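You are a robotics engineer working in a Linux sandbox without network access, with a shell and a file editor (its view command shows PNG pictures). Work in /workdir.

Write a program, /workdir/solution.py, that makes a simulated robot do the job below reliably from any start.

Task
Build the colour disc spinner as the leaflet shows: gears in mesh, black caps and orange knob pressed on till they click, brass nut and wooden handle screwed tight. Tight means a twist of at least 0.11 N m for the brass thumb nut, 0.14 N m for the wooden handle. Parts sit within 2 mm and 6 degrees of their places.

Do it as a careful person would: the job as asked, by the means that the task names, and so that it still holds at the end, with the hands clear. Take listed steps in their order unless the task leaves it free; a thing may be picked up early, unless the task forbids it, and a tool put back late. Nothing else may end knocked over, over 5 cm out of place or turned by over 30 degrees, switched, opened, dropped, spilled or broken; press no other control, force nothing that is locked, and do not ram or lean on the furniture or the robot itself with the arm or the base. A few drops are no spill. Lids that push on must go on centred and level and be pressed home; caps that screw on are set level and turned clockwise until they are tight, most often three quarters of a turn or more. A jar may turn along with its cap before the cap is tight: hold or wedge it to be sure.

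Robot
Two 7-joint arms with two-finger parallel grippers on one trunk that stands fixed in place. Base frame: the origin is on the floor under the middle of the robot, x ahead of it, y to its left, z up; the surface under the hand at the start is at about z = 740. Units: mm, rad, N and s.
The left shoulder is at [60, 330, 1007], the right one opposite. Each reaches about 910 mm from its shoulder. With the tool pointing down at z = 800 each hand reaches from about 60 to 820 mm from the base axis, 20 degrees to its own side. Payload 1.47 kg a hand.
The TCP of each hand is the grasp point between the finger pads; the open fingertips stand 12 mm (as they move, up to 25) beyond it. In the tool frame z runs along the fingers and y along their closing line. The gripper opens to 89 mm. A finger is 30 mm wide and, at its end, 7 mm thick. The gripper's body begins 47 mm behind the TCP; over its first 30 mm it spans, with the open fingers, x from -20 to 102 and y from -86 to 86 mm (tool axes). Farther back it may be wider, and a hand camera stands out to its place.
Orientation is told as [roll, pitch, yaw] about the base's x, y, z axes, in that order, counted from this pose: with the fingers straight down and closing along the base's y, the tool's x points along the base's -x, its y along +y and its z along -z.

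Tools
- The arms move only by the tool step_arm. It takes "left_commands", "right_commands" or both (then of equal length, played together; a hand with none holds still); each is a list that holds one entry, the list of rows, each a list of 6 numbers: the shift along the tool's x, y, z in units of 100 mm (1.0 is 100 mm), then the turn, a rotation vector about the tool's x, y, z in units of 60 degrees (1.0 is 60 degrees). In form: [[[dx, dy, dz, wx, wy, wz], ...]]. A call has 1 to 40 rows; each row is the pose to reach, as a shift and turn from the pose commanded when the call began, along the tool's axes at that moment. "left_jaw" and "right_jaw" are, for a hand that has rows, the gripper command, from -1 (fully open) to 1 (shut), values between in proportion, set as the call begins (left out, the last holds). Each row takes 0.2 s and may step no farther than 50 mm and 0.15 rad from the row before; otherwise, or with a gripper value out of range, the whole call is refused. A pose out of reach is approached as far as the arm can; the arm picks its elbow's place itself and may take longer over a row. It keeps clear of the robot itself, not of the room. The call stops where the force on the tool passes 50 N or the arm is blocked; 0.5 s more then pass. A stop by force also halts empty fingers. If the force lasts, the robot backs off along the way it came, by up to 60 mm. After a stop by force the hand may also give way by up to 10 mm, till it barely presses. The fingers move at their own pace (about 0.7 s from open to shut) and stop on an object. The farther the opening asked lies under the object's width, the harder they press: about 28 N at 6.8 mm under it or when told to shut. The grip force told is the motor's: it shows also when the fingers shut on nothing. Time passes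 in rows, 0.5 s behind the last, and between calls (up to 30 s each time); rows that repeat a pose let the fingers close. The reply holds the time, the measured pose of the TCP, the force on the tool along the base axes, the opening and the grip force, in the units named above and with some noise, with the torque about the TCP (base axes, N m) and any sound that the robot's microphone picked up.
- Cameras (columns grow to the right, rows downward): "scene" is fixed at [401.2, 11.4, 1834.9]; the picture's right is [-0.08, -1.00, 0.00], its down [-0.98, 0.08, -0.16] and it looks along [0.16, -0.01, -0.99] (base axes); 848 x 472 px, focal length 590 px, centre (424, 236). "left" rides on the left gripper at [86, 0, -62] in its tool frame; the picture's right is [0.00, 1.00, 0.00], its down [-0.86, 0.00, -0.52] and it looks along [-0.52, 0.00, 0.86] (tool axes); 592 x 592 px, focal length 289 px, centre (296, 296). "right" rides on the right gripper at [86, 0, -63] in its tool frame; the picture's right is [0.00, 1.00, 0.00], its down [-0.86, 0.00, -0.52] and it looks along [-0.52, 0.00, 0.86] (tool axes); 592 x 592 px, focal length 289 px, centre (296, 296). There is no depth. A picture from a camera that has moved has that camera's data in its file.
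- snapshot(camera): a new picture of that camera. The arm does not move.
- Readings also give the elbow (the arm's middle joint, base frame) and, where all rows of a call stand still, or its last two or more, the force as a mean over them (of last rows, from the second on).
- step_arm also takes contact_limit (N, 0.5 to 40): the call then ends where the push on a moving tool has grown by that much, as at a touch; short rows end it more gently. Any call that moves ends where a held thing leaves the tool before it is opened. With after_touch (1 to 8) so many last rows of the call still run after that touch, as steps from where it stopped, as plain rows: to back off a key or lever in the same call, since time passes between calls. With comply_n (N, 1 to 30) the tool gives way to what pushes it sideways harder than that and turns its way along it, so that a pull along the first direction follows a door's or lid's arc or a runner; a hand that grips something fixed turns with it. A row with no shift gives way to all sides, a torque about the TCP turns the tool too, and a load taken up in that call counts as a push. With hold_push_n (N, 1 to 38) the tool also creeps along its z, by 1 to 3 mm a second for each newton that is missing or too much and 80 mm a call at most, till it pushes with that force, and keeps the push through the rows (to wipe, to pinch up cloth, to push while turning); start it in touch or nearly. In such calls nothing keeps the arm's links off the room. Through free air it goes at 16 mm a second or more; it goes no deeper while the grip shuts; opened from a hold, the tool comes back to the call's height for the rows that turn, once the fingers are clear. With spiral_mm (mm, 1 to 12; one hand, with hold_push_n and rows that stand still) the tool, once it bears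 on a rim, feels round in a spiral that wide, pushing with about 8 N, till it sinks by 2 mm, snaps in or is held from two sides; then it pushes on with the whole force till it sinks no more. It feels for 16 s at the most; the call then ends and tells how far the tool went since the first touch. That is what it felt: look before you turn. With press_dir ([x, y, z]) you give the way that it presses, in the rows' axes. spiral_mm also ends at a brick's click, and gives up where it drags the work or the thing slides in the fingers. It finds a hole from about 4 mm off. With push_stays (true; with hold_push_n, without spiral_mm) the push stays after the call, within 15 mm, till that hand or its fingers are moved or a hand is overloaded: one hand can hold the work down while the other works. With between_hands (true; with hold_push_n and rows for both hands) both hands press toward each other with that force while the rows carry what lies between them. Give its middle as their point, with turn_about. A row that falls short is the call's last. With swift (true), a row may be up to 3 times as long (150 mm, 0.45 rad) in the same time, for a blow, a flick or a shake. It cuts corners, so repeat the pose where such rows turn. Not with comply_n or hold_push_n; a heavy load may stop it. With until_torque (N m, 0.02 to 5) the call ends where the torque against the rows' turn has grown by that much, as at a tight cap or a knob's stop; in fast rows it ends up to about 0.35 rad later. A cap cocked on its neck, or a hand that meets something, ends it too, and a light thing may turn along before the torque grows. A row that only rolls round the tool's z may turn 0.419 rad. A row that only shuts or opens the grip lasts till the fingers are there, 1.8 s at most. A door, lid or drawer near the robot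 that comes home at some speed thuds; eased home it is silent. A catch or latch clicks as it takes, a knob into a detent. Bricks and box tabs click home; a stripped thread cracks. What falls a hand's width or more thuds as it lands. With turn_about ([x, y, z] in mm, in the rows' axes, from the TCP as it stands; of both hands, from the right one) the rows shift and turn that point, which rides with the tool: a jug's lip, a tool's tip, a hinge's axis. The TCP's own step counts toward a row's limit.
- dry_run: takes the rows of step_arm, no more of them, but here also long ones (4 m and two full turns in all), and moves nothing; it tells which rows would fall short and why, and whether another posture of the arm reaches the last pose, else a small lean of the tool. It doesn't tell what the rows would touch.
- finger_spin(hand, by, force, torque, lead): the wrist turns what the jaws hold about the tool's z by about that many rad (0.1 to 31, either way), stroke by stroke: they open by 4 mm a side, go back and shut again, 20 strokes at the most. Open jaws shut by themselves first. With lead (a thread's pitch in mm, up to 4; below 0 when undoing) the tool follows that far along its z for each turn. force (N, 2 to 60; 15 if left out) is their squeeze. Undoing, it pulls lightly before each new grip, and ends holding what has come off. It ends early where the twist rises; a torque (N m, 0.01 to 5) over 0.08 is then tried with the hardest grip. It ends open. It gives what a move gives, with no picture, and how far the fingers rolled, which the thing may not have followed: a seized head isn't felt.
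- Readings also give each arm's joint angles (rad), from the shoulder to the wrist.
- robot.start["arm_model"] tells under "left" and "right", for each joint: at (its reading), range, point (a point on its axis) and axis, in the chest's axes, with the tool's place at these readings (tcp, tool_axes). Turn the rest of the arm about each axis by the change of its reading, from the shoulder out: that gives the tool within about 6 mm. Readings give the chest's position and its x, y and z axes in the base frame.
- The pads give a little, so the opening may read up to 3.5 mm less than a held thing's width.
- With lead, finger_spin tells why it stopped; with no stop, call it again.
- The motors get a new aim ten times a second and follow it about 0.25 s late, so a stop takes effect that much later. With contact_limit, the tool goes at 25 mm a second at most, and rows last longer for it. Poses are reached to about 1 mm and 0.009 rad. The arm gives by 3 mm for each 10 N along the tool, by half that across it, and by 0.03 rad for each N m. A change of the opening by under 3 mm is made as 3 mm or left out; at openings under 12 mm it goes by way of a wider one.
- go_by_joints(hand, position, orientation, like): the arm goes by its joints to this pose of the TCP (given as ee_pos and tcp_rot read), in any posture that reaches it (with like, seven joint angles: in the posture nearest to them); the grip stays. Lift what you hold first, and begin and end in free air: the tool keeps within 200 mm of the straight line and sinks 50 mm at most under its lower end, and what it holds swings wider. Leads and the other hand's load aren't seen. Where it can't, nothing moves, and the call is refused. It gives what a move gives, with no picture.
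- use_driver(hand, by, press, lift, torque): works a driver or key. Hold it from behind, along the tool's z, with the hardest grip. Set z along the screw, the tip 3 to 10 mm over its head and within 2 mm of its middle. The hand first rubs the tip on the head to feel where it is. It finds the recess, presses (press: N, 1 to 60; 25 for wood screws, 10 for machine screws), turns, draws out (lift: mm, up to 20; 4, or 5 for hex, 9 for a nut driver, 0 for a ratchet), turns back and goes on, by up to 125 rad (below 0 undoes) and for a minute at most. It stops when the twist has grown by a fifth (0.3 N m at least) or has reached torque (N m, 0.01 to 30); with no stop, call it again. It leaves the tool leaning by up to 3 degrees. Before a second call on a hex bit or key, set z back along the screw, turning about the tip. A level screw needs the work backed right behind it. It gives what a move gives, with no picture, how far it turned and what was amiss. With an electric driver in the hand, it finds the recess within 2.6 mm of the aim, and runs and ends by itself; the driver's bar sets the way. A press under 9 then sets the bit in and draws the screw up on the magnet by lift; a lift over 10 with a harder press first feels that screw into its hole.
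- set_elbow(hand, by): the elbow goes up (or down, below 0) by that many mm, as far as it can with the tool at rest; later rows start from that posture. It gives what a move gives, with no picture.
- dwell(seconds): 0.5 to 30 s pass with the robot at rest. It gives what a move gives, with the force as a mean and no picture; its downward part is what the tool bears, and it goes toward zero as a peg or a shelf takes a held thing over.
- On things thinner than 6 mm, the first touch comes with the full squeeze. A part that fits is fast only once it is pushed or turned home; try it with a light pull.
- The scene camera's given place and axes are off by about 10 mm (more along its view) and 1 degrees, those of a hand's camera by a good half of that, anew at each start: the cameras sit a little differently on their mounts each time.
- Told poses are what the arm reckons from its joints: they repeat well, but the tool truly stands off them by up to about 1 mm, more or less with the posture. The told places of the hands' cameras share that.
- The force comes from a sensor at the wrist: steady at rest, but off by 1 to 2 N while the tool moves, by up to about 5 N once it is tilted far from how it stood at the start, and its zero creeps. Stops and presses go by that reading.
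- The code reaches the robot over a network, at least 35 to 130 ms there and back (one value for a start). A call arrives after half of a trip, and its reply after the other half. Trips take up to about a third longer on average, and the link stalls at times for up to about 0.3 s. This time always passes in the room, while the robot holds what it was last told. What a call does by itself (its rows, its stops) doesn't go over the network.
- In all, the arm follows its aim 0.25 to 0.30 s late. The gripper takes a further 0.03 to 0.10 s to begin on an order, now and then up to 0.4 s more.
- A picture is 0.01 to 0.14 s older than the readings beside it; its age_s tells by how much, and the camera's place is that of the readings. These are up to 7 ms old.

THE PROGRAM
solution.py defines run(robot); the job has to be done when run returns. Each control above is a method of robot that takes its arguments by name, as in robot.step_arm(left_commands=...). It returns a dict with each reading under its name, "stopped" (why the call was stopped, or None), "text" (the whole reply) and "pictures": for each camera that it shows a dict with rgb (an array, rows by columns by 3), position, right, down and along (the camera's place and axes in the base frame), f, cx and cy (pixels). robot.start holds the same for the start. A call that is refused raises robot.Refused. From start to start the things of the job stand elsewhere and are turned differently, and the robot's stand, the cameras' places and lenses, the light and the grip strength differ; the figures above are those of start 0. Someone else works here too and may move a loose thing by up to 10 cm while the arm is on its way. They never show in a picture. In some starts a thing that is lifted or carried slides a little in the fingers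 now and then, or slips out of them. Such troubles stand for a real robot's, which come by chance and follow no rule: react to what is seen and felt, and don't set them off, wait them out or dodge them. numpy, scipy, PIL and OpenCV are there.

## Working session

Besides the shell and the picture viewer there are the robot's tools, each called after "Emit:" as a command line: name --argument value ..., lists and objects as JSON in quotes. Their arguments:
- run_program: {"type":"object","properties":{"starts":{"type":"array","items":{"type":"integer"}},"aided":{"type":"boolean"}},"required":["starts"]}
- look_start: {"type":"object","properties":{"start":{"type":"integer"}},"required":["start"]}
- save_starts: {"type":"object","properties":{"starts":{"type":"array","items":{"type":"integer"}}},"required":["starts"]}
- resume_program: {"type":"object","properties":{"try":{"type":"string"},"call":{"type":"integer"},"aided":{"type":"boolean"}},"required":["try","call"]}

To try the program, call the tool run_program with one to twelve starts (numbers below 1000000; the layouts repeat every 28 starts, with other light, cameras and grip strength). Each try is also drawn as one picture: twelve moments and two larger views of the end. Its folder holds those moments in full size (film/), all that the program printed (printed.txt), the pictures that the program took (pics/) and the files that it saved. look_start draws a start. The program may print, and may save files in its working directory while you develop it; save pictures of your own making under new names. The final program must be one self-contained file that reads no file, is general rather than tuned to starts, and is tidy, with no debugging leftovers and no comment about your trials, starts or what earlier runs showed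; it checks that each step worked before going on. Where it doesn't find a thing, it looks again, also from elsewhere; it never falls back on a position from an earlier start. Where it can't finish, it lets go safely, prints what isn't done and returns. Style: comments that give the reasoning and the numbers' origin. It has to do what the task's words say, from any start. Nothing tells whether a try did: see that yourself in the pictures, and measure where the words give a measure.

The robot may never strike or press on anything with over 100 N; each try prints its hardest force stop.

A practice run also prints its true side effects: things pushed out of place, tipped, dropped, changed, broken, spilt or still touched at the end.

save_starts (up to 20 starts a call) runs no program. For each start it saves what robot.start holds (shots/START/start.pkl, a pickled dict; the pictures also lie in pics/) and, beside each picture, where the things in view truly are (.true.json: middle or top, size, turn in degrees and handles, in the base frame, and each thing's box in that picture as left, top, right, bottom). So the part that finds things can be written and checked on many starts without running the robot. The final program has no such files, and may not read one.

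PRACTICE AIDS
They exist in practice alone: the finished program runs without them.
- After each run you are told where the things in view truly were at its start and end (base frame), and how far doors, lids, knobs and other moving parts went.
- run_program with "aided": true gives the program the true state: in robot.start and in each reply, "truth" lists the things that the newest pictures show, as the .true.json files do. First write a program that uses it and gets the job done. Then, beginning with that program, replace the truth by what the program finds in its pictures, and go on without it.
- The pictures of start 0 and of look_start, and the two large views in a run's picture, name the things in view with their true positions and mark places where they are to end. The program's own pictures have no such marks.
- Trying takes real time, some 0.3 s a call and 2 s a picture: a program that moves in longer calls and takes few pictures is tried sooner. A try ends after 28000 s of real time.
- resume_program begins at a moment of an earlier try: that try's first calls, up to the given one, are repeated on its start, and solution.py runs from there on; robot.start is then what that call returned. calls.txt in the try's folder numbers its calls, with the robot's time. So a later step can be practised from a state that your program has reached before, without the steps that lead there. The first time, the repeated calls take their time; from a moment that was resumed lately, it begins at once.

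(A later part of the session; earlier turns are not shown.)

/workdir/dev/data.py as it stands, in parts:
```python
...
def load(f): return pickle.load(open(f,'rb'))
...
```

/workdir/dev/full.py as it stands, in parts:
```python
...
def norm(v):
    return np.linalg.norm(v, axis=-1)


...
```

```bash
cd /workdir; ls src tmp | head -150; wc -l src/*.py; cat tmp/w13.py
```

```text
src:
10_geometry.py
20_camera.py
30_shapes.py
35_kit.py
40_find.py
50_hand.py
55_room.py
60_grasp.py
70_bench.py
80_job.py

tmp:
a.png
a.py
all0.pkl
all1.pkl
all10.pkl
all11.pkl
all12.pkl
all13.pkl
all14.pkl
all15.pkl
all16.pkl
all17.pkl
all18.pkl
all19.pkl
all2.pkl
all20.pkl
all21.pkl
all22.pkl
all23.pkl
all24.pkl
all25.pkl
all26.pkl
all27.pkl
all3.pkl
all4.pkl
all5.pkl
all6.pkl
all7.pkl
all8.pkl
all9.pkl
arm.pkl
b.png
b.py
ba.py
ba2.py
bf.pkl
bf.py
bfr.pkl
big0.pkl
big1.pkl
big10.pkl
big11.pkl
big12.pkl
big13.pkl
big14.pkl
big15.pkl
big16.pkl
big17.pkl
big18.pkl
big19.pkl
big2.pkl
big20.pkl
big21.pkl
big22.pkl
big23.pkl
big24.pkl
big25.pkl
big26.pkl
big27.pkl
big3.pkl
big4.pkl
big5.pkl
big6.pkl
big7.pkl
big8.pkl
big9.pkl
c.py
cal.py
cams.py
crop.py
crops.py
d.py
dims.py
dims2.py
e.py
e1.py
e10.py
e11.py
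e12.py
e13.py
e14.py
e2.py
e3.py
e4.py
exp.py
f.py
fing.py
fing2.py
fing3.py
fingfit.pkl
furn0.pkl
furn1.pkl
furn10.pkl
furn11.pkl
furn12.pkl
furn13.pkl
furn14.pkl
furn15.pkl
furn16.pkl
furn17.pkl
furn18.pkl
furn19.pkl
furn2.pkl
furn20.pkl
furn21.pkl
furn22.pkl
furn23.pkl
furn24.pkl
furn25.pkl
furn26.pkl
furn27.pkl
furn3.pkl
furn4.pkl
furn5.pkl
furn6.pkl
furn7.pkl
furn8.pkl
furn9.pkl
g.py
g1.py
g2.py
grip.pkl
grip.py
grip2.py
h.py
h2.py
h3.py
h4.py
h5.py
hfe.pkl
k30.py
kin.py
kin2.py
mem.py
mounts.pkl
ms.py
rnd.py
   127 src/10_geometry.py
   269 src/20_camera.py
   188 src/30_shapes.py
   118 src/35_kit.py
   339 src/40_find.py
   178 src/50_hand.py
    82 src/55_room.py
   158 src/60_grasp.py
   204 src/70_bench.py
   618 src/80_job.py
  2281 total
from data import *
import full as F
sys.path.insert(0,'tmp')
from w11 import surveys
def views_of(r,i):
    ns=surveys(r)[i]; V=[vw(r,n) for n in ns]
    if i==0:
        ref={}
        for n in range(ns[-1]+1,nviews(r)):
            d=vload(r,n); ref.setdefault(d['hand'],d)
            if len(ref)==2: break
        V=[View(v.d,v.tool,v.gap,Pose(*ref[v.hand]['mount']),ref[v.hand]['gains']) for v in V if v.gap>50]
    tw=sorted({tuple(q['centre']) for n in ns for q in vload(r,n)['truth'] if 'white' in q['name']})
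    return V[:13],vw(r,ns[-1]+1).things,[np.array(c) for c in tw]
def parts(t,V,things):
    vs=sorted((v for v in V if v.sees(t.middle[None],-5)[0]),key=lambda v:norm(v.camera.p-t.middle))[:4]
    if not vs: return 0,0,0,0
    o=in_front(things,t.middle,40); f=fit(WHITE.shape,t.pose,vs,np.full(6,1e-3),(1,),o,pivot=WHITE.middle)
    fill=paint(WHITE.shape,t.pose,np.zeros((1,3)),vs,WHITE.colours,o)[0]
    ring=at_height(t.middle,t.middle[2]-5)+16*heading(np.arange(12)*np.pi/6)
    out=np.mean([v.sample(v.project(ring),v.tint(WHITE.colours)).mean() for v in vs])
    return f.score,f.weakest,fill,out
def one(a):
    r,i=a; V,after,tw=views_of(r,i); things=[t for t in after if t.kind is not WHITE or t.mounted]
    solid=[t for t in things if t.kind not in (BOARD,SHIRT,BASE)]
    sp=[s[0] for s in parts_plan(V).spots(WHITE,60) if all(t.outside(s[0])>1 for t in solid)][:10]
    t0=time.process_time()
    starts=[Pose(p) for b in things if b.kind is BOARD for p in b.pose@(grid((100,100,0),40)+16*UP)]
    ex=[p@WHITE.middle for p in search(WHITE.shape,starts,grid((24,24,0),1.5),V,30)]
    ex=[s for s in ex if all(t.outside(s)>1 for t in solid)][:5]; dt=time.process_time()-t0
    rows=[]
    for src,ss in (('plan',sp),('edge',ex)):
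        for k,s in enumerate(ss):
            t=locate(WHITE,s,V,things); true=min([norm(t.middle-c) for c in tw]+[99])<6
            rows.append((r,i,src,k,true,t.middle,t.pose.tilt/DEG,t.propped,t.score,*parts(t,V,things),dt))
    pickle.dump((rows,tw),open(f'tmp/wh_{r}_{i}.pkl','wb'))
    return ''
if __name__=='__main__':
    jobs=[(r,0) for p in('029','030','031') for r in runs(p)]+[('033_start200',i) for i in range(4)]+[('033_start203',i) for i in range(4)]
    pmap(one,jobs)
```

```bash
cd /workdir; cat src/40_find.py
```

```text
# ---------------------------------------------------------------------------------------------
# Finding things
# ---------------------------------------------------------------------------------------------

FAIR = 0.36                      # from over the table, parts score 0.4 or more, look-alikes less


class Plan:
    """The pictures redrawn from straight above, on the level plane at height z."""

    def __init__(self, views, middle, spans, step):
        x, y = (np.arange(-s, s + step, step) for s in spans)
        self.points = middle + np.stack(np.meshgrid(x, y, 0), -1)[:, :, 0]
        self.step, self.layers, self.edges = step, [], np.zeros((len(y), len(x), 8), np.float32)
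        self.cover = np.full((len(y), len(x)), 0.2, np.float32)
        for view in views:
            pixels = np.float32(view.project(self.points))
            seen = view.sample(pixels, view.open_pixels)
            if seen.any():
                left, top, width, height = cv2.boundingRect(np.uint8(seen > 0))
                window = np.s_[top:top + height, left:left + width]
                pixels, seen = pixels[window].copy(), seen[window].copy()
                self.layers.append((view, window, pixels, seen))
                self.cover[window] += seen
                inner = cv2.erode(seen, None)[..., None]
                self.edges[window] += edge_maps(view.sample(pixels)) * inner
        self.edges /= self.cover[..., None]
        # The grey floor looks like the tray or the leaflet, so leave out what doesn't lie between
        # the table's wood and the blue cloth.
        top = cv2.erode(np.uint8(self.tint([WOOD, BLUE]) > 0.4), np.ones((5, 5), np.uint8))
        self.on_table = np.zeros_like(top)
        if top.any():
            cv2.fillConvexPoly(self.on_table, cv2.convexHull(cv2.findNonZero(top)), 1)

    def tint(self, colours):
        total = np.zeros_like(self.cover)
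        for view, window, pixels, seen in self.layers:
            total[window] += view.sample(pixels, view.tint(colours)) * seen
        return total / self.cover

    def spots(self, kind, count):
        """The likeliest places and yaws for a kind: its colour fills the footprint and ends
        there, and edges run along the footprint's rim."""
        tint = self.tint(kind.colours) * self.on_table
        a, b, corner = kind.footprint
        reach = int((np.hypot(a, b) + 8) / self.step) + 2
        cells = grid((reach, reach, 0), 1).reshape(2 * reach + 1, -1, 3) * self.step
        turns = 1 if a == corner else int(np.pi * np.hypot(a, b) / (2.5 * self.step))
        best, yaws = np.full(tint.shape, -np.inf), np.zeros(tint.shape)
        core = Box(vec(corner - a, corner - b, -1e3), vec(a - corner, b - corner, 1e3))
        for yaw in np.arange(turns) * np.pi / turns:
            d = core.distance(cells @ turn(UP * yaw)) - corner
            inside, outside, rim = d < -1, (d > 2) & (d < 10), np.abs(d + 0.01) < self.step / 2
            score = cv2.filter2D(tint, -1, inside / inside.sum() - outside / outside.sum())
            channel = np.rint(np.arctan2(*np.gradient(d)) * 8 / np.pi) % 8
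            for k in range(8):
                share = (rim & (channel == k)) / rim.sum()
                if share.sum() > 0.04:
                    score += cv2.filter2D(self.edges[..., k], -1, share)
            best, yaws = np.maximum(best, score), np.where(score > best, yaw, yaws)
        peaks = best == ndimage.maximum_filter(best, int(2 * b / self.step) | 1)
        peaks &= self.on_table > 0
        order = np.argsort(-best[peaks])[:count]
        return list(zip(self.points[peaks][order], yaws[peaks][order]))


class Thing:
    """Something on the table or on the base, where it was last seen."""

    def __init__(self, kind, pose, score=1.0, propped=False):
        self.kind, self.pose, self.score, self.propped = kind, pose, score, propped
        self.mounted, self.tries = False, 0           # tries: to take it, since it was last held

    @property
    def middle(self):
        return self.pose @ self.kind.middle

    def distance(self, points):
        return self.kind.shape.distance(self.pose.local(points))

    def outside(self, spot):
        """How far a spot lies outside the thing as seen from above; below 0 inside it."""
        if self.kind.grip_width or self.kind is LEAFLET:
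            foot = at_height(spot, (self.pose @ self.kind.shape.hull)[:, 2].min())
            return self.distance(foot + np.arange(0, 40, 1.5)[:, None] * UP).min()
        return (np.abs(self.pose.local(spot)[:2]) - self.kind.footprint[:2]).max()


def near(things, spot, reach=330):
    return [t for t in things if t.distance(spot) < reach]


def in_front(things, centre, reach=150):
    """(shape, pose) of the things near enough to a place to hide a part there."""
    return [(t.kind.shape, t.pose) for t in near(things, centre, reach)]


def find_flat(kind, plan, views, others, before):
    """Finds a large thing that stands flat on the table, or None. It is first sought among the
    things that were found before, as new pictures may show less of it."""
    def free(spot):
        return all(t.distance(at_height(spot, TABLE + 5)) > 20 for t in others)

    for old in before:
        if old.kind is kind and free(old.pose.p):
            thing = settle(kind, old.pose, views, 10)
            if thing.score > 0.75 * old.score:        # one that has moved keeps half of its edges
                return thing
    for spot, yaw in plan.spots(kind, 6):
        if free(spot) and (kind is not LEAFLET or abs(np.sin(yaw)) > 0.7):  # it faces the robot
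            turns = np.arange(0, 360, 90 if kind is BOARD else 180)   # the outline leaves them open
            poses = [Pose(at_height(spot, TABLE), turn(UP * (yaw + a * DEG))) for a in turns]
            return max((settle(kind, p @ LEAFLET_FACE if kind is LEAFLET else p, views, 10)
                        for p in poses), key=lambda t: t.score)
    return None


def settle(kind, pose, views, reach, others=()):
    """Fits a thing that can only slide and turn on the table, up to reach mm off this pose."""
    starts = [pose.turned(UP * a) for a in np.arange(-reach, reach + 1, 2.5) / 200]
    pose = search(kind.shape, starts, grid((reach, reach, 0), 1.5), views, 1, others)[0]
    result = fit(kind.shape, pose, views, [3, 3, 0.01, 1e-4, 1e-4, 0.05], others=others)
    return Thing(kind, result.pose, result.score)


def tilted_poses(kind, tilt, along=None):
    """Axes with this tilt, so closely spaced that one of them is within about 2 mm of any other.
    along: the heading of the part's axis, either way, if that is known."""
    count = max(1, round(2 * np.pi * np.sin(tilt) * kind.size / 4))
    return [turn(heading(azimuth + np.pi / 2) * tilt) @ turn(UP * spin)
            for azimuth in np.arange(count) * 2 * np.pi / count for spin in kind.spins
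            if along is None or count == 1 or abs(wrap(azimuth - along, np.pi)) < 20 * DEG]


def refine(kind, pose, views, others, propped):
    """Fits a loose part that is within about 3 mm of this pose. On a flat top it can only slide,
    turn and roll."""
    roll = 0.15 if pose.tilt > 1 else 0.015
    spread = [3, 3, 3, 0.15, 0.15, 0.15] if propped else [3, 3, 0.4, roll, 0.015, 0.15]
    zoom = 280 / min(norm(v.camera.p - pose.p) for v in views)      # pixels a mm
    result = fit(kind.shape, pose, views, spread, (3 * zoom, 2 * zoom, 2, 1.5, 1), others,
                 turn(UP * bearing(pose.axis)), kind.middle)
    edges = (result.score + result.weakest) / 2
    fill = paint(kind.shape, result.pose, np.zeros((1, 3)), views, kind.colours, others)[0]
    share = 0.2 if kind is HANDLE else 0.5            # the handle has nearly the table's colour
    return Thing(kind, result.pose, edges + share * (fill - edges) - 0.03 * propped, propped)


def crank_streak(pose, views, others):
    """How much of the crank pin shows, for the red gear at this pose. The steel mirrors the red,
    so it is only a streak on the even face: rows of points across it differ from their ends, by
    0.15 or more in the logarithm. Only rows that have that face behind them count."""
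    sideways, total, count = np.linspace(-1, 1, 9)[:, None], 0.0, 5.0
    for view in views:
        eye, axis = pose.local(view.camera.p), vec(CRANK, 0, 0) + np.arange(7.5, 24)[:, None] * UP
        points = (axis[:, None] + 4.6 * sideways * unit(np.cross(UP, axis[0] - eye))).reshape(-1, 3)
        behind = norm(flat(eye + (points - eye) * (8 - eye[2]) / (points[:, 2:] - eye[2])))
        ok = (behind > 13) & (behind < 40.5) & ~RED.shape.drums[0].hides(eye, points, -1.5)
        ok &= view.sees(pose @ points)
        for shape, place in others:
            ok &= ~shape.hides(place.local(view.camera.p), place.local(pose @ points))
        rows = np.log(view.sample(view.project(pose @ points)) + 20).reshape(len(axis), 9, 3)
        rows = rows[ok.reshape(-1, 9).all(1)]
        even = (rows[:, :1] * (1 - sideways) + rows[:, -1:] * (1 + sideways)) / 2
        streak = norm(rows - even)[:, 2:-2].max(1) - norm(rows[:, 0] - rows[:, -1]) / 2
        total, count = total + np.clip(streak / 0.4, 0, 1).sum(), count + len(rows)
    return total / count


def find_crank(pose, views, others):
    """Of the 30 turns of the red gear that fit its teeth, the one that also fits its crank pin.
    None if the pin isn't to be seen."""
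    poses = [pose.turned(pose.axis * k * RED.period) for k in range(30)]
    streaks = [crank_streak(p, views, others) for p in poses]
    likely = [(streak + fit(CRANK_PIN, p, views, np.ones(6), (), others=others).score, k)
              for k, (p, streak) in enumerate(zip(poses, streaks)) if streak > 0.25]
    return poses[max(likely)[1]] if likely else None


def untwin(kind, pose, views, others):
    """Of the turns of a gear that fit its teeth, the one that also fits the rest of it. Where the
    pictures don't tell, it stays as it is."""
    if kind is RED:
        return find_crank(pose, views, others) or pose
    pitch, count = TWINS.get(kind, (0, 1))
    poses = [pose.turned(pose.axis * k * pitch) for k in range(count)]
    spread = [1, 1, 1, 0.005, 0.005, 0.005]
    scores = [fit(kind.shape, p, views, spread, (3, 2, 1), others).score for p in poses]
    return poses[np.argmax(scores)] if max(scores) > scores[0] + 0.005 else pose


def tumbled_poses(kind, spot, views, others):
    """The likeliest poses for a part near a spot that may lean any way and at any height. Of 150
    axes all round, one is within 11 degrees of its own; around the best, finer ones are tried."""
    def best(middle, axes, spins, reach, keep):
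        starts = [Pose(middle - R @ kind.middle, R) for axis in axes for spin in spins
                  for R in [turn(swing(UP, axis)) @ turn(UP * spin)]]
        return search(kind.shape, starts, grid([reach] * 3, reach / 4), views, keep, others,
                      kind.colours)

    reach, fine = max(0.6 * kind.size, 12), sphere(2000)
    return [pose for rough in best(spot, sphere(150), [0], reach, 4)
            for pose in best(rough @ kind.middle, fine[fine @ rough.axis > np.cos(11 * DEG)],
                             kind.spins, reach / 4, 1)]


def locate(kind, spot, views, things, along=None, tumbled=False):
    """The best pose of a loose part near a spot, of all the ways in which it can lie there.
    tumbled: it may also have fallen among other things. So much freedom lets chance edges fit
    better, which is taken off the score."""
    views = sorted((v for v in views if v.sees(spot[None], -5)[0]),
                   key=lambda v: norm(v.camera.p - spot))[:4]
    if not views:
        return Thing(kind, Pose(spot), 0.0)
    others = in_front(things, spot, kind.size + 30)

    def judged(pose, propped, doubt=0.0, floor=None):
        """A part can't hang in the air beside its support, nor stick in another thing, but for
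        the cloth, which gives, and the disc, which rocks on its square. What fills the very place
        of a known round part is that part once more."""
        part = refine(kind, pose, views, others, propped)
        hull = part.pose @ kind.shape.hull
        sunk = -min([0, hull[:, 2].min() - TABLE] + [
            t.distance(hull).min() for t in near(things, spot, 2 * kind.size)
            if t.kind not in (SHIRT, DISC)])
        afloat = floor is not None and floor.outside(part.middle) > 2
        part.score -= doubt + 0.04 * max(sunk - 2, 0) + 0.2 * afloat
        if any(t.kind in KIT and not t.kind.period and t.distance(part.middle) < 0 for t in things):
            part.score = 0.0
        return part

    shifts = grid([18 if kind.height > 25 else 10] * 2 + [0], 2)
    floors = {t.pose.p[2] + t.kind.deck: t for t in things if t.kind.deck and t.outside(spot) < 15}
    if all(t.outside(spot) > -15 for t in things if t.kind in (BOARD, BASE)):
        floors[TABLE] = None
    ways = [(tilt, level, 0, False) for tilt in kind.tilts for level in floors]
    if any(abs(t.outside(spot)) < kind.size + 5 for t in things if t.kind is not LEAFLET):
        ways += [(tilt, min(floors), rise, True) for tilt in kind.props for rise in (0, 5)]
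    found = []
    for tilt, level, rise, propped in ways:
        starts = [Pose(at_height(spot - R @ kind.middle,
                                 level + rise - (kind.shape.hull @ R[2]).min()), R)
                  for R in tilted_poses(kind, tilt * DEG, along)]
        found += [judged(pose, propped, floor=floors[level] if level > TABLE + 6 else None)
                  for pose in search(kind.shape, starts, shifts, views, 2, others, kind.colours)]
    if tumbled:
        found += [judged(pose, True, 0.05) for pose in tumbled_poses(kind, spot, views, others)]
    return max(found, key=lambda t: t.score)


def seek(kind, count, spots, views, things, refuted, tumbled=False):
    """The best finds of so many parts of a kind at these (spot, yaw), which are tried in turn till
    there are enough good ones. refuted: finds that a close look didn't bear out; they come last."""
    tried = []
    for spot, yaw in spots:
        part = locate(kind, spot, views, things, yaw if kind is HANDLE else None, tumbled)
        part.score -= sum(0.15 for t in refuted
                          if t.kind is kind and norm(t.middle - part.middle) < 15)
        twins = [t for t in tried if norm(t.middle - part.middle) < 12]
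        if all(t.score < part.score for t in twins):
            tried = [t for t in tried if t not in twins] + [part]
        if sum(t.score > 0.52 for t in tried) >= count:
            break
    return sorted(tried, key=lambda t: -t.score)[:count]


def parts_plan(views):
    """The plan at the height of most parts' middles. Its rim is left out: the outline of the
    table's top takes in up to 15 mm of floor, which passes for white spacers."""
    plan = Plan(views, vec(560, 0, TABLE + 18), (360, 700), 2)
    plan.on_table = cv2.erode(plan.on_table, np.ones((19, 19), np.uint8))
    return plan


def find_parts(kinds, views, things, refuted, before=()):
    """Seeks loose parts of these kinds, where they were before and then all over the table but
    for the things that are known."""
    plan, found = parts_plan(views), []
    for kind in dict.fromkeys(kinds):
        known = things + found
        solid = [t for t in known if t.kind not in (BOARD, SHIRT, BASE)]
        spots = [(t.middle, bearing(t.pose.axis)) for t in before if t.kind is kind]
        spots += [s for s in plan.spots(kind, 60) if all(t.outside(s[0]) > 1 for t in solid)]
        finds = seek(kind, kinds.count(kind), spots[:10 + len(refuted)], views, known, refuted)
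        found += [t for t in finds if t.score > FAIR]
    return found


def coloured_spots(kind, views, things, middle):
    """Places in the space over and around the base, best first, that show a kind's colour from
    all sides. A line of sight that a known thing blocks has no say."""
    step = max(kind.footprint[1] / 6, 4)
    cells = grid((140, 210, 50), step)
    points, shape = middle + 55 * UP + cells, [len(np.unique(cells[:, i])) for i in (1, 0, 2)]
    things = near(things, middle, 250)
    free = np.all([t.distance(points) > 1 for t in things], 0)
    votes, count = np.zeros(len(points)), np.ones(len(points))
    for view in views:
        seen = np.flatnonzero(free & (np.abs(view.project(points) - view.centre) < 290).all(1))
        seen = seen[view.sample(view.project(points[seen]), view.open_pixels) > 0.5]
        for t in things:
            eye = t.pose.local(view.camera.p)
            seen = seen[~t.kind.shape.hides(eye, t.pose.local(points[seen]))]
        votes[seen] += view.sample(view.project(points[seen]), view.tint(kind.colours))
        count[seen] += 1
    share, blur = ((votes / count) ** 2).reshape(shape), kind.size / step / 2
    score = ndimage.gaussian_filter(share, blur) - ndimage.gaussian_filter(share, 2 * blur)
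    peaks = (score == ndimage.maximum_filter(score, int(4 * blur) | 1)).ravel() & free
    return points[peaks][np.argsort(-score.ravel()[peaks])]


def find_stray(kind, views, things, refuted, base):
    """Seeks a part that may have fallen anywhere, even among the gears. A poor match is worth a
    close look too."""
    more = len(refuted)
    on_table = parts_plan(views).spots(kind, 12 + more)
    if kind is HANDLE:           # once it has been stood up, it leaves no mark in the plan
        starts = [Pose(p) for p in vec(400, 0, TABLE) + grid((120, 480, 0), 40)]
        on_table += [(pose @ kind.middle, None)
                     for pose in search(kind.shape, starts, grid((20, 20, 0), 2), views)]
    mark = WHITE if kind is DISC else kind            # the disc has the colours of all around it
    near_base = [(p, None) for p in coloured_spots(mark, views, things, base.pose.p)[:4 + more]]
    finds = (seek(kind, 1, on_table, views, things, refuted)
             + seek(kind, 1, near_base + on_table[:2], views, things, refuted, True))
    return [t for t in sorted(finds, key=lambda t: -t.score)[:1] if t.score > 0.15]


def find_flat_things(kinds, views, known, before=()):
    """The base and the other large things on the table, as far as the pictures show them."""
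    high, low = (Plan(views, vec(600, 0, TABLE + z), (400, 840), 4) for z in (20, 2))
    things = []
    for kind in kinds:
        plan = low if kind in (LEAFLET, SHIRT) else high
        thing = find_flat(kind, plan, views, known + things, before)
        if thing and thing.score > (0.15 if kind is SHIRT else 0.3):    # the shirt's edges are soft
            things.append(thing)
    return things
```

```bash
cd /workdir; cat > tmp/w14.py <<'EOF'
import pickle,glob,numpy as np
from numpy.linalg import norm
R=[]
for f in sorted(glob.glob('tmp/wh_*.pkl')):
    rows,tw=pickle.load(open(f,'rb'))
    # distinct true finds
    s=f[7:-4]+' nT=%d '%len(tw)
    for c in tw:
        hit=[r for r in rows if norm(r[5]-c)<6]
        pl=[r[3] for r in hit if r[2]=='plan']; ed=[r[3] for r in hit if r[2]=='edge']
        if hit:
            b=max(hit,key=lambda r:r[8])
            s+=' | z%.0f p%s e%s sc%.2f ed%.2f wk%.2f fill%.2f out%.2f'%(c[2],pl[:1],ed[:1],*b[8:13])
        else: s+=' | z%.0f MISS'%c[2]
    fl=[r for r in rows if not r[4]]
    if fl:
        b=max(fl,key=lambda r:r[8]); s+=' || F sc%.2f ed%.2f wk%.2f fill%.2f out%.2f'%b[8:13]
    print(s, 'cpu%.1f'%rows[0][-1])
    R+=rows
pickle.dump(R,open('tmp/whall.pkl','wb'))
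EOF
python3 tmp/w14.py
```

```text
029_start128_0 nT=2  | z761 p[0] e[2] sc0.57 ed0.80 wk0.79 fill0.34 out0.42 | z761 p[2] e[0] sc0.55 ed0.84 wk0.81 fill0.28 out0.54 || F sc0.40 ed0.64 wk0.15 fill0.40 out0.47 cpu0.7
029_start129_0 nT=2  | z761 p[0] e[2] sc0.59 ed0.88 wk0.90 fill0.28 out0.43 | z761 p[1] e[0] sc0.51 ed0.77 wk0.71 fill0.29 out0.53 || F sc0.22 ed0.65 wk0.65 fill0.31 out0.27 cpu0.7
029_start130_0 nT=2  | z745 p[1] e[] sc0.65 ed0.84 wk0.82 fill0.47 out0.28 | z761 p[0] e[0] sc0.59 ed0.84 wk0.85 fill0.33 out0.37 || F sc0.19 ed0.32 wk0.09 fill0.17 out0.25 cpu0.8
029_start132_0 nT=2  | z745 p[0] e[] sc0.57 ed0.70 wk0.70 fill0.44 out0.24 | z745 p[1] e[] sc0.58 ed0.73 wk0.72 fill0.43 out0.34 || F sc0.23 ed0.31 wk0.15 fill0.24 out0.35 cpu0.7
029_start133_0 nT=2  | z761 p[1] e[1] sc0.63 ed0.88 wk0.89 fill0.36 out0.43 | z761 p[0] e[0] sc0.61 ed0.86 wk0.86 fill0.35 out0.46 || F sc0.23 ed0.35 wk0.21 fill0.19 out0.15 cpu0.7
029_start135_0 nT=2  | z750 p[0] e[] sc0.66 ed0.70 wk0.67 fill0.59 out0.15 | z761 p[1] e[0] sc0.60 ed0.89 wk0.89 fill0.30 out0.52 || F sc0.38 ed0.32 wk0.18 fill0.50 out0.26 cpu0.6
029_start136_0 nT=2  | z761 p[0] e[] sc0.56 ed0.77 wk0.77 fill0.34 out0.54 | z750 p[1] e[] sc0.57 ed0.51 wk0.44 fill0.63 out0.31 || F sc0.21 ed0.26 wk0.13 fill0.21 out0.19 cpu0.7
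029_start137_0 nT=2  | z761 p[1] e[0] sc0.57 ed0.79 wk0.71 fill0.32 out0.49 | z761 p[0] e[2] sc0.60 ed0.68 wk0.63 fill0.41 out0.34 || F sc0.22 ed0.34 wk0.29 fill0.36 out0.48 cpu0.8
029_start138_0 nT=2  | z761 p[1] e[2] sc0.57 ed0.88 wk0.88 fill0.26 out0.50 | z761 p[0] e[0] sc0.61 ed0.88 wk0.88 fill0.33 out0.45 || F sc0.32 ed0.67 wk0.33 fill0.14 out0.51 cpu0.7
030_start139_0 nT=2  | z750 p[1] e[] sc0.63 ed0.68 wk0.63 fill0.60 out0.24 | z761 p[0] e[0] sc0.62 ed0.83 wk0.82 fill0.39 out0.42 || F sc0.25 ed0.63 wk0.63 fill0.17 out0.51 cpu0.8
030_start141_0 nT=2  | z761 p[1] e[0] sc0.54 ed0.81 wk0.78 fill0.29 out0.55 | z761 p[0] e[] sc0.57 ed0.79 wk0.77 fill0.36 out0.39 || F sc0.20 ed0.34 wk0.04 fill0.22 out0.26 cpu0.7
030_start147_0 nT=2  | z761 p[0] e[0] sc0.55 ed0.82 wk0.74 fill0.30 out0.47 | z745 p[6] e[] sc0.65 ed0.78 wk0.77 fill0.51 out0.23 || F sc0.40 ed0.63 wk0.19 fill0.39 out0.32 cpu0.7
030_start152_0 nT=2  | z750 p[0] e[] sc0.59 ed0.63 wk0.52 fill0.60 out0.13 | z761 p[1] e[0] sc0.56 ed0.75 wk0.71 fill0.36 out0.47 || F sc0.22 ed0.59 wk0.59 fill0.14 out0.22 cpu0.7
030_start153_0 nT=2  | z750 p[0] e[] sc0.68 ed0.79 wk0.76 fill0.58 out0.33 | z761 p[2] e[0] sc0.58 ed0.88 wk0.90 fill0.26 out0.57 || F sc0.20 ed0.38 wk0.07 fill0.17 out0.38 cpu0.7
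030_start156_0 nT=2  | z761 p[2] e[1] sc0.59 ed0.87 wk0.88 fill0.30 out0.49 | z761 p[0] e[0] sc0.59 ed0.82 wk0.80 fill0.34 out0.49 || F sc0.21 ed0.24 wk0.16 fill0.22 out0.34 cpu0.7
030_start160_0 nT=2  | z745 p[0] e[] sc0.61 ed0.80 wk0.79 fill0.42 out0.23 | z745 p[2] e[] sc0.63 ed0.83 wk0.80 fill0.45 out0.31 || F sc0.23 ed0.61 wk0.61 fill0.15 out0.28 cpu0.7
030_start164_0 nT=2  | z761 p[0] e[] sc0.62 ed0.83 wk0.83 fill0.40 out0.46 | z750 p[1] e[] sc0.64 ed0.63 wk0.54 fill0.71 out0.25 || F sc0.19 ed0.23 wk0.16 fill0.19 out0.12 cpu0.7
030_start166_0 nT=2  | z761 p[2] e[0] sc0.59 ed0.83 wk0.83 fill0.33 out0.43 | z761 p[0] e[1] sc0.62 ed0.84 wk0.85 fill0.39 out0.39 || F sc0.40 ed0.62 wk0.32 fill0.33 out0.32 cpu0.7
031_start153_0 nT=2  | z750 p[0] e[] sc0.68 ed0.79 wk0.73 fill0.58 out0.33 | z761 p[1] e[0] sc0.54 ed0.84 wk0.80 fill0.26 out0.57 || F sc0.20 ed0.52 wk0.52 fill0.23 out0.28 cpu0.7
031_start173_0 nT=2  | z761 p[1] e[0] sc0.59 ed0.86 wk0.86 fill0.30 out0.47 | z761 p[0] e[1] sc0.55 ed0.79 wk0.72 fill0.34 out0.45 || F sc0.17 ed0.31 wk0.22 fill0.36 out0.40 cpu0.7
031_start175_0 nT=2  | z761 p[0] e[0] sc0.60 ed0.86 wk0.88 fill0.32 out0.49 | z745 p[2] e[] sc0.62 ed0.72 wk0.71 fill0.53 out0.25 || F sc0.30 ed0.66 wk0.16 fill0.19 out0.28 cpu0.7
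031_start179_0 nT=2  | z745 p[0] e[] sc0.66 ed0.78 wk0.77 fill0.50 out0.14 | z761 p[2] e[0] sc0.52 ed0.83 wk0.80 fill0.21 out0.60 || F sc0.42 ed0.63 wk0.15 fill0.44 out0.40 cpu0.7
031_start181_0 nT=2  | z750 p[1] e[] sc0.64 ed0.71 wk0.67 fill0.58 out0.26 | z761 p[0] e[0] sc0.54 ed0.76 wk0.71 fill0.34 out0.43 || F sc0.16 ed0.31 wk0.07 fill0.12 out0.20 cpu0.7
031_start188_0 nT=2  | z745 p[0] e[] sc0.61 ed0.64 wk0.60 fill0.49 out0.17 | z745 p[1] e[] sc0.57 ed0.71 wk0.67 fill0.40 out0.40 || F sc0.20 ed0.34 wk0.14 fill0.16 out0.27 cpu0.7
031_start189_0 nT=2  | z761 p[1] e[1] sc0.54 ed0.79 wk0.72 fill0.33 out0.48 | z761 p[0] e[0] sc0.55 ed0.82 wk0.73 fill0.32 out0.53 || F sc0.21 ed0.29 wk0.12 fill0.21 out0.29 cpu0.7
031_start190_0 nT=2  | z761 p[1] e[0] sc0.51 ed0.75 wk0.72 fill0.28 out0.52 | z750 p[0] e[] sc0.75 ed0.68 wk0.64 fill0.76 out0.34 || F sc0.20 ed0.20 wk0.08 fill0.28 out0.37 cpu0.7
031_start193_0 nT=2  | z761 p[1] e[0] sc0.56 ed0.84 wk0.81 fill0.30 out0.52 | z761 p[0] e[2] sc0.60 ed0.87 wk0.87 fill0.38 out0.35 || F sc0.19 ed0.30 wk0.12 fill0.16 out0.25 cpu0.7
033_start200_0 nT=2  | z761 p[] e[0] sc0.38 ed0.68 wk0.55 fill0.13 out0.62 | z750 p[0] e[] sc0.66 ed0.75 wk0.64 fill0.61 out0.35 || F sc0.32 ed0.63 wk0.14 fill0.25 out0.40 cpu0.7
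033_start200_1 nT=2  | z761 p[] e[0] sc0.36 ed0.62 wk0.58 fill0.09 out0.72 | z750 p[2] e[] sc0.62 ed0.59 wk0.54 fill0.66 out0.52 || F sc0.24 ed0.80 wk0.25 fill0.45 out0.26 cpu0.6
033_start200_2 nT=2  | z761 p[] e[0] sc0.25 ed0.52 wk0.44 fill0.01 out0.89 | z750 p[0] e[] sc0.66 ed0.70 wk0.65 fill0.65 out0.08 || F sc0.30 ed0.42 wk0.09 fill0.35 out0.39 cpu0.7
033_start200_3 nT=2  | z761 p[] e[0] sc0.22 ed0.35 wk0.20 fill0.07 out0.66 | z750 p[0] e[] sc0.69 ed0.72 wk0.61 fill0.70 out0.08 || F sc0.35 ed0.64 wk0.15 fill0.30 out0.43 cpu0.7
033_start203_0 nT=2  | z761 p[] e[0] sc0.45 ed0.70 wk0.69 fill0.19 out0.67 | z745 p[0] e[] sc0.55 ed0.61 wk0.58 fill0.47 out0.25 || F sc0.24 ed0.27 wk0.12 fill0.29 out0.19 cpu0.6
033_start203_1 nT=2  | z761 p[] e[0] sc0.41 ed0.65 wk0.61 fill0.19 out0.69 | z745 p[0] e[] sc0.61 ed0.70 wk0.72 fill0.51 out0.15 || F sc0.34 ed0.63 wk0.14 fill0.30 out0.22 cpu0.6
033_start203_2 nT=2  | z761 p[] e[0] sc0.36 ed0.61 wk0.58 fill0.12 out0.77 | z745 p[4] e[] sc0.59 ed0.64 wk0.64 fill0.54 out0.32 || F sc0.32 ed0.45 wk0.09 fill0.34 out0.12 cpu0.6
033_start203_3 nT=2  | z767 MISS | z761 p[7] e[0] sc0.42 ed0.71 wk0.66 fill0.15 out0.63 || F sc0.31 ed0.42 wk0.41 fill0.43 out0.47 cpu0.7
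```

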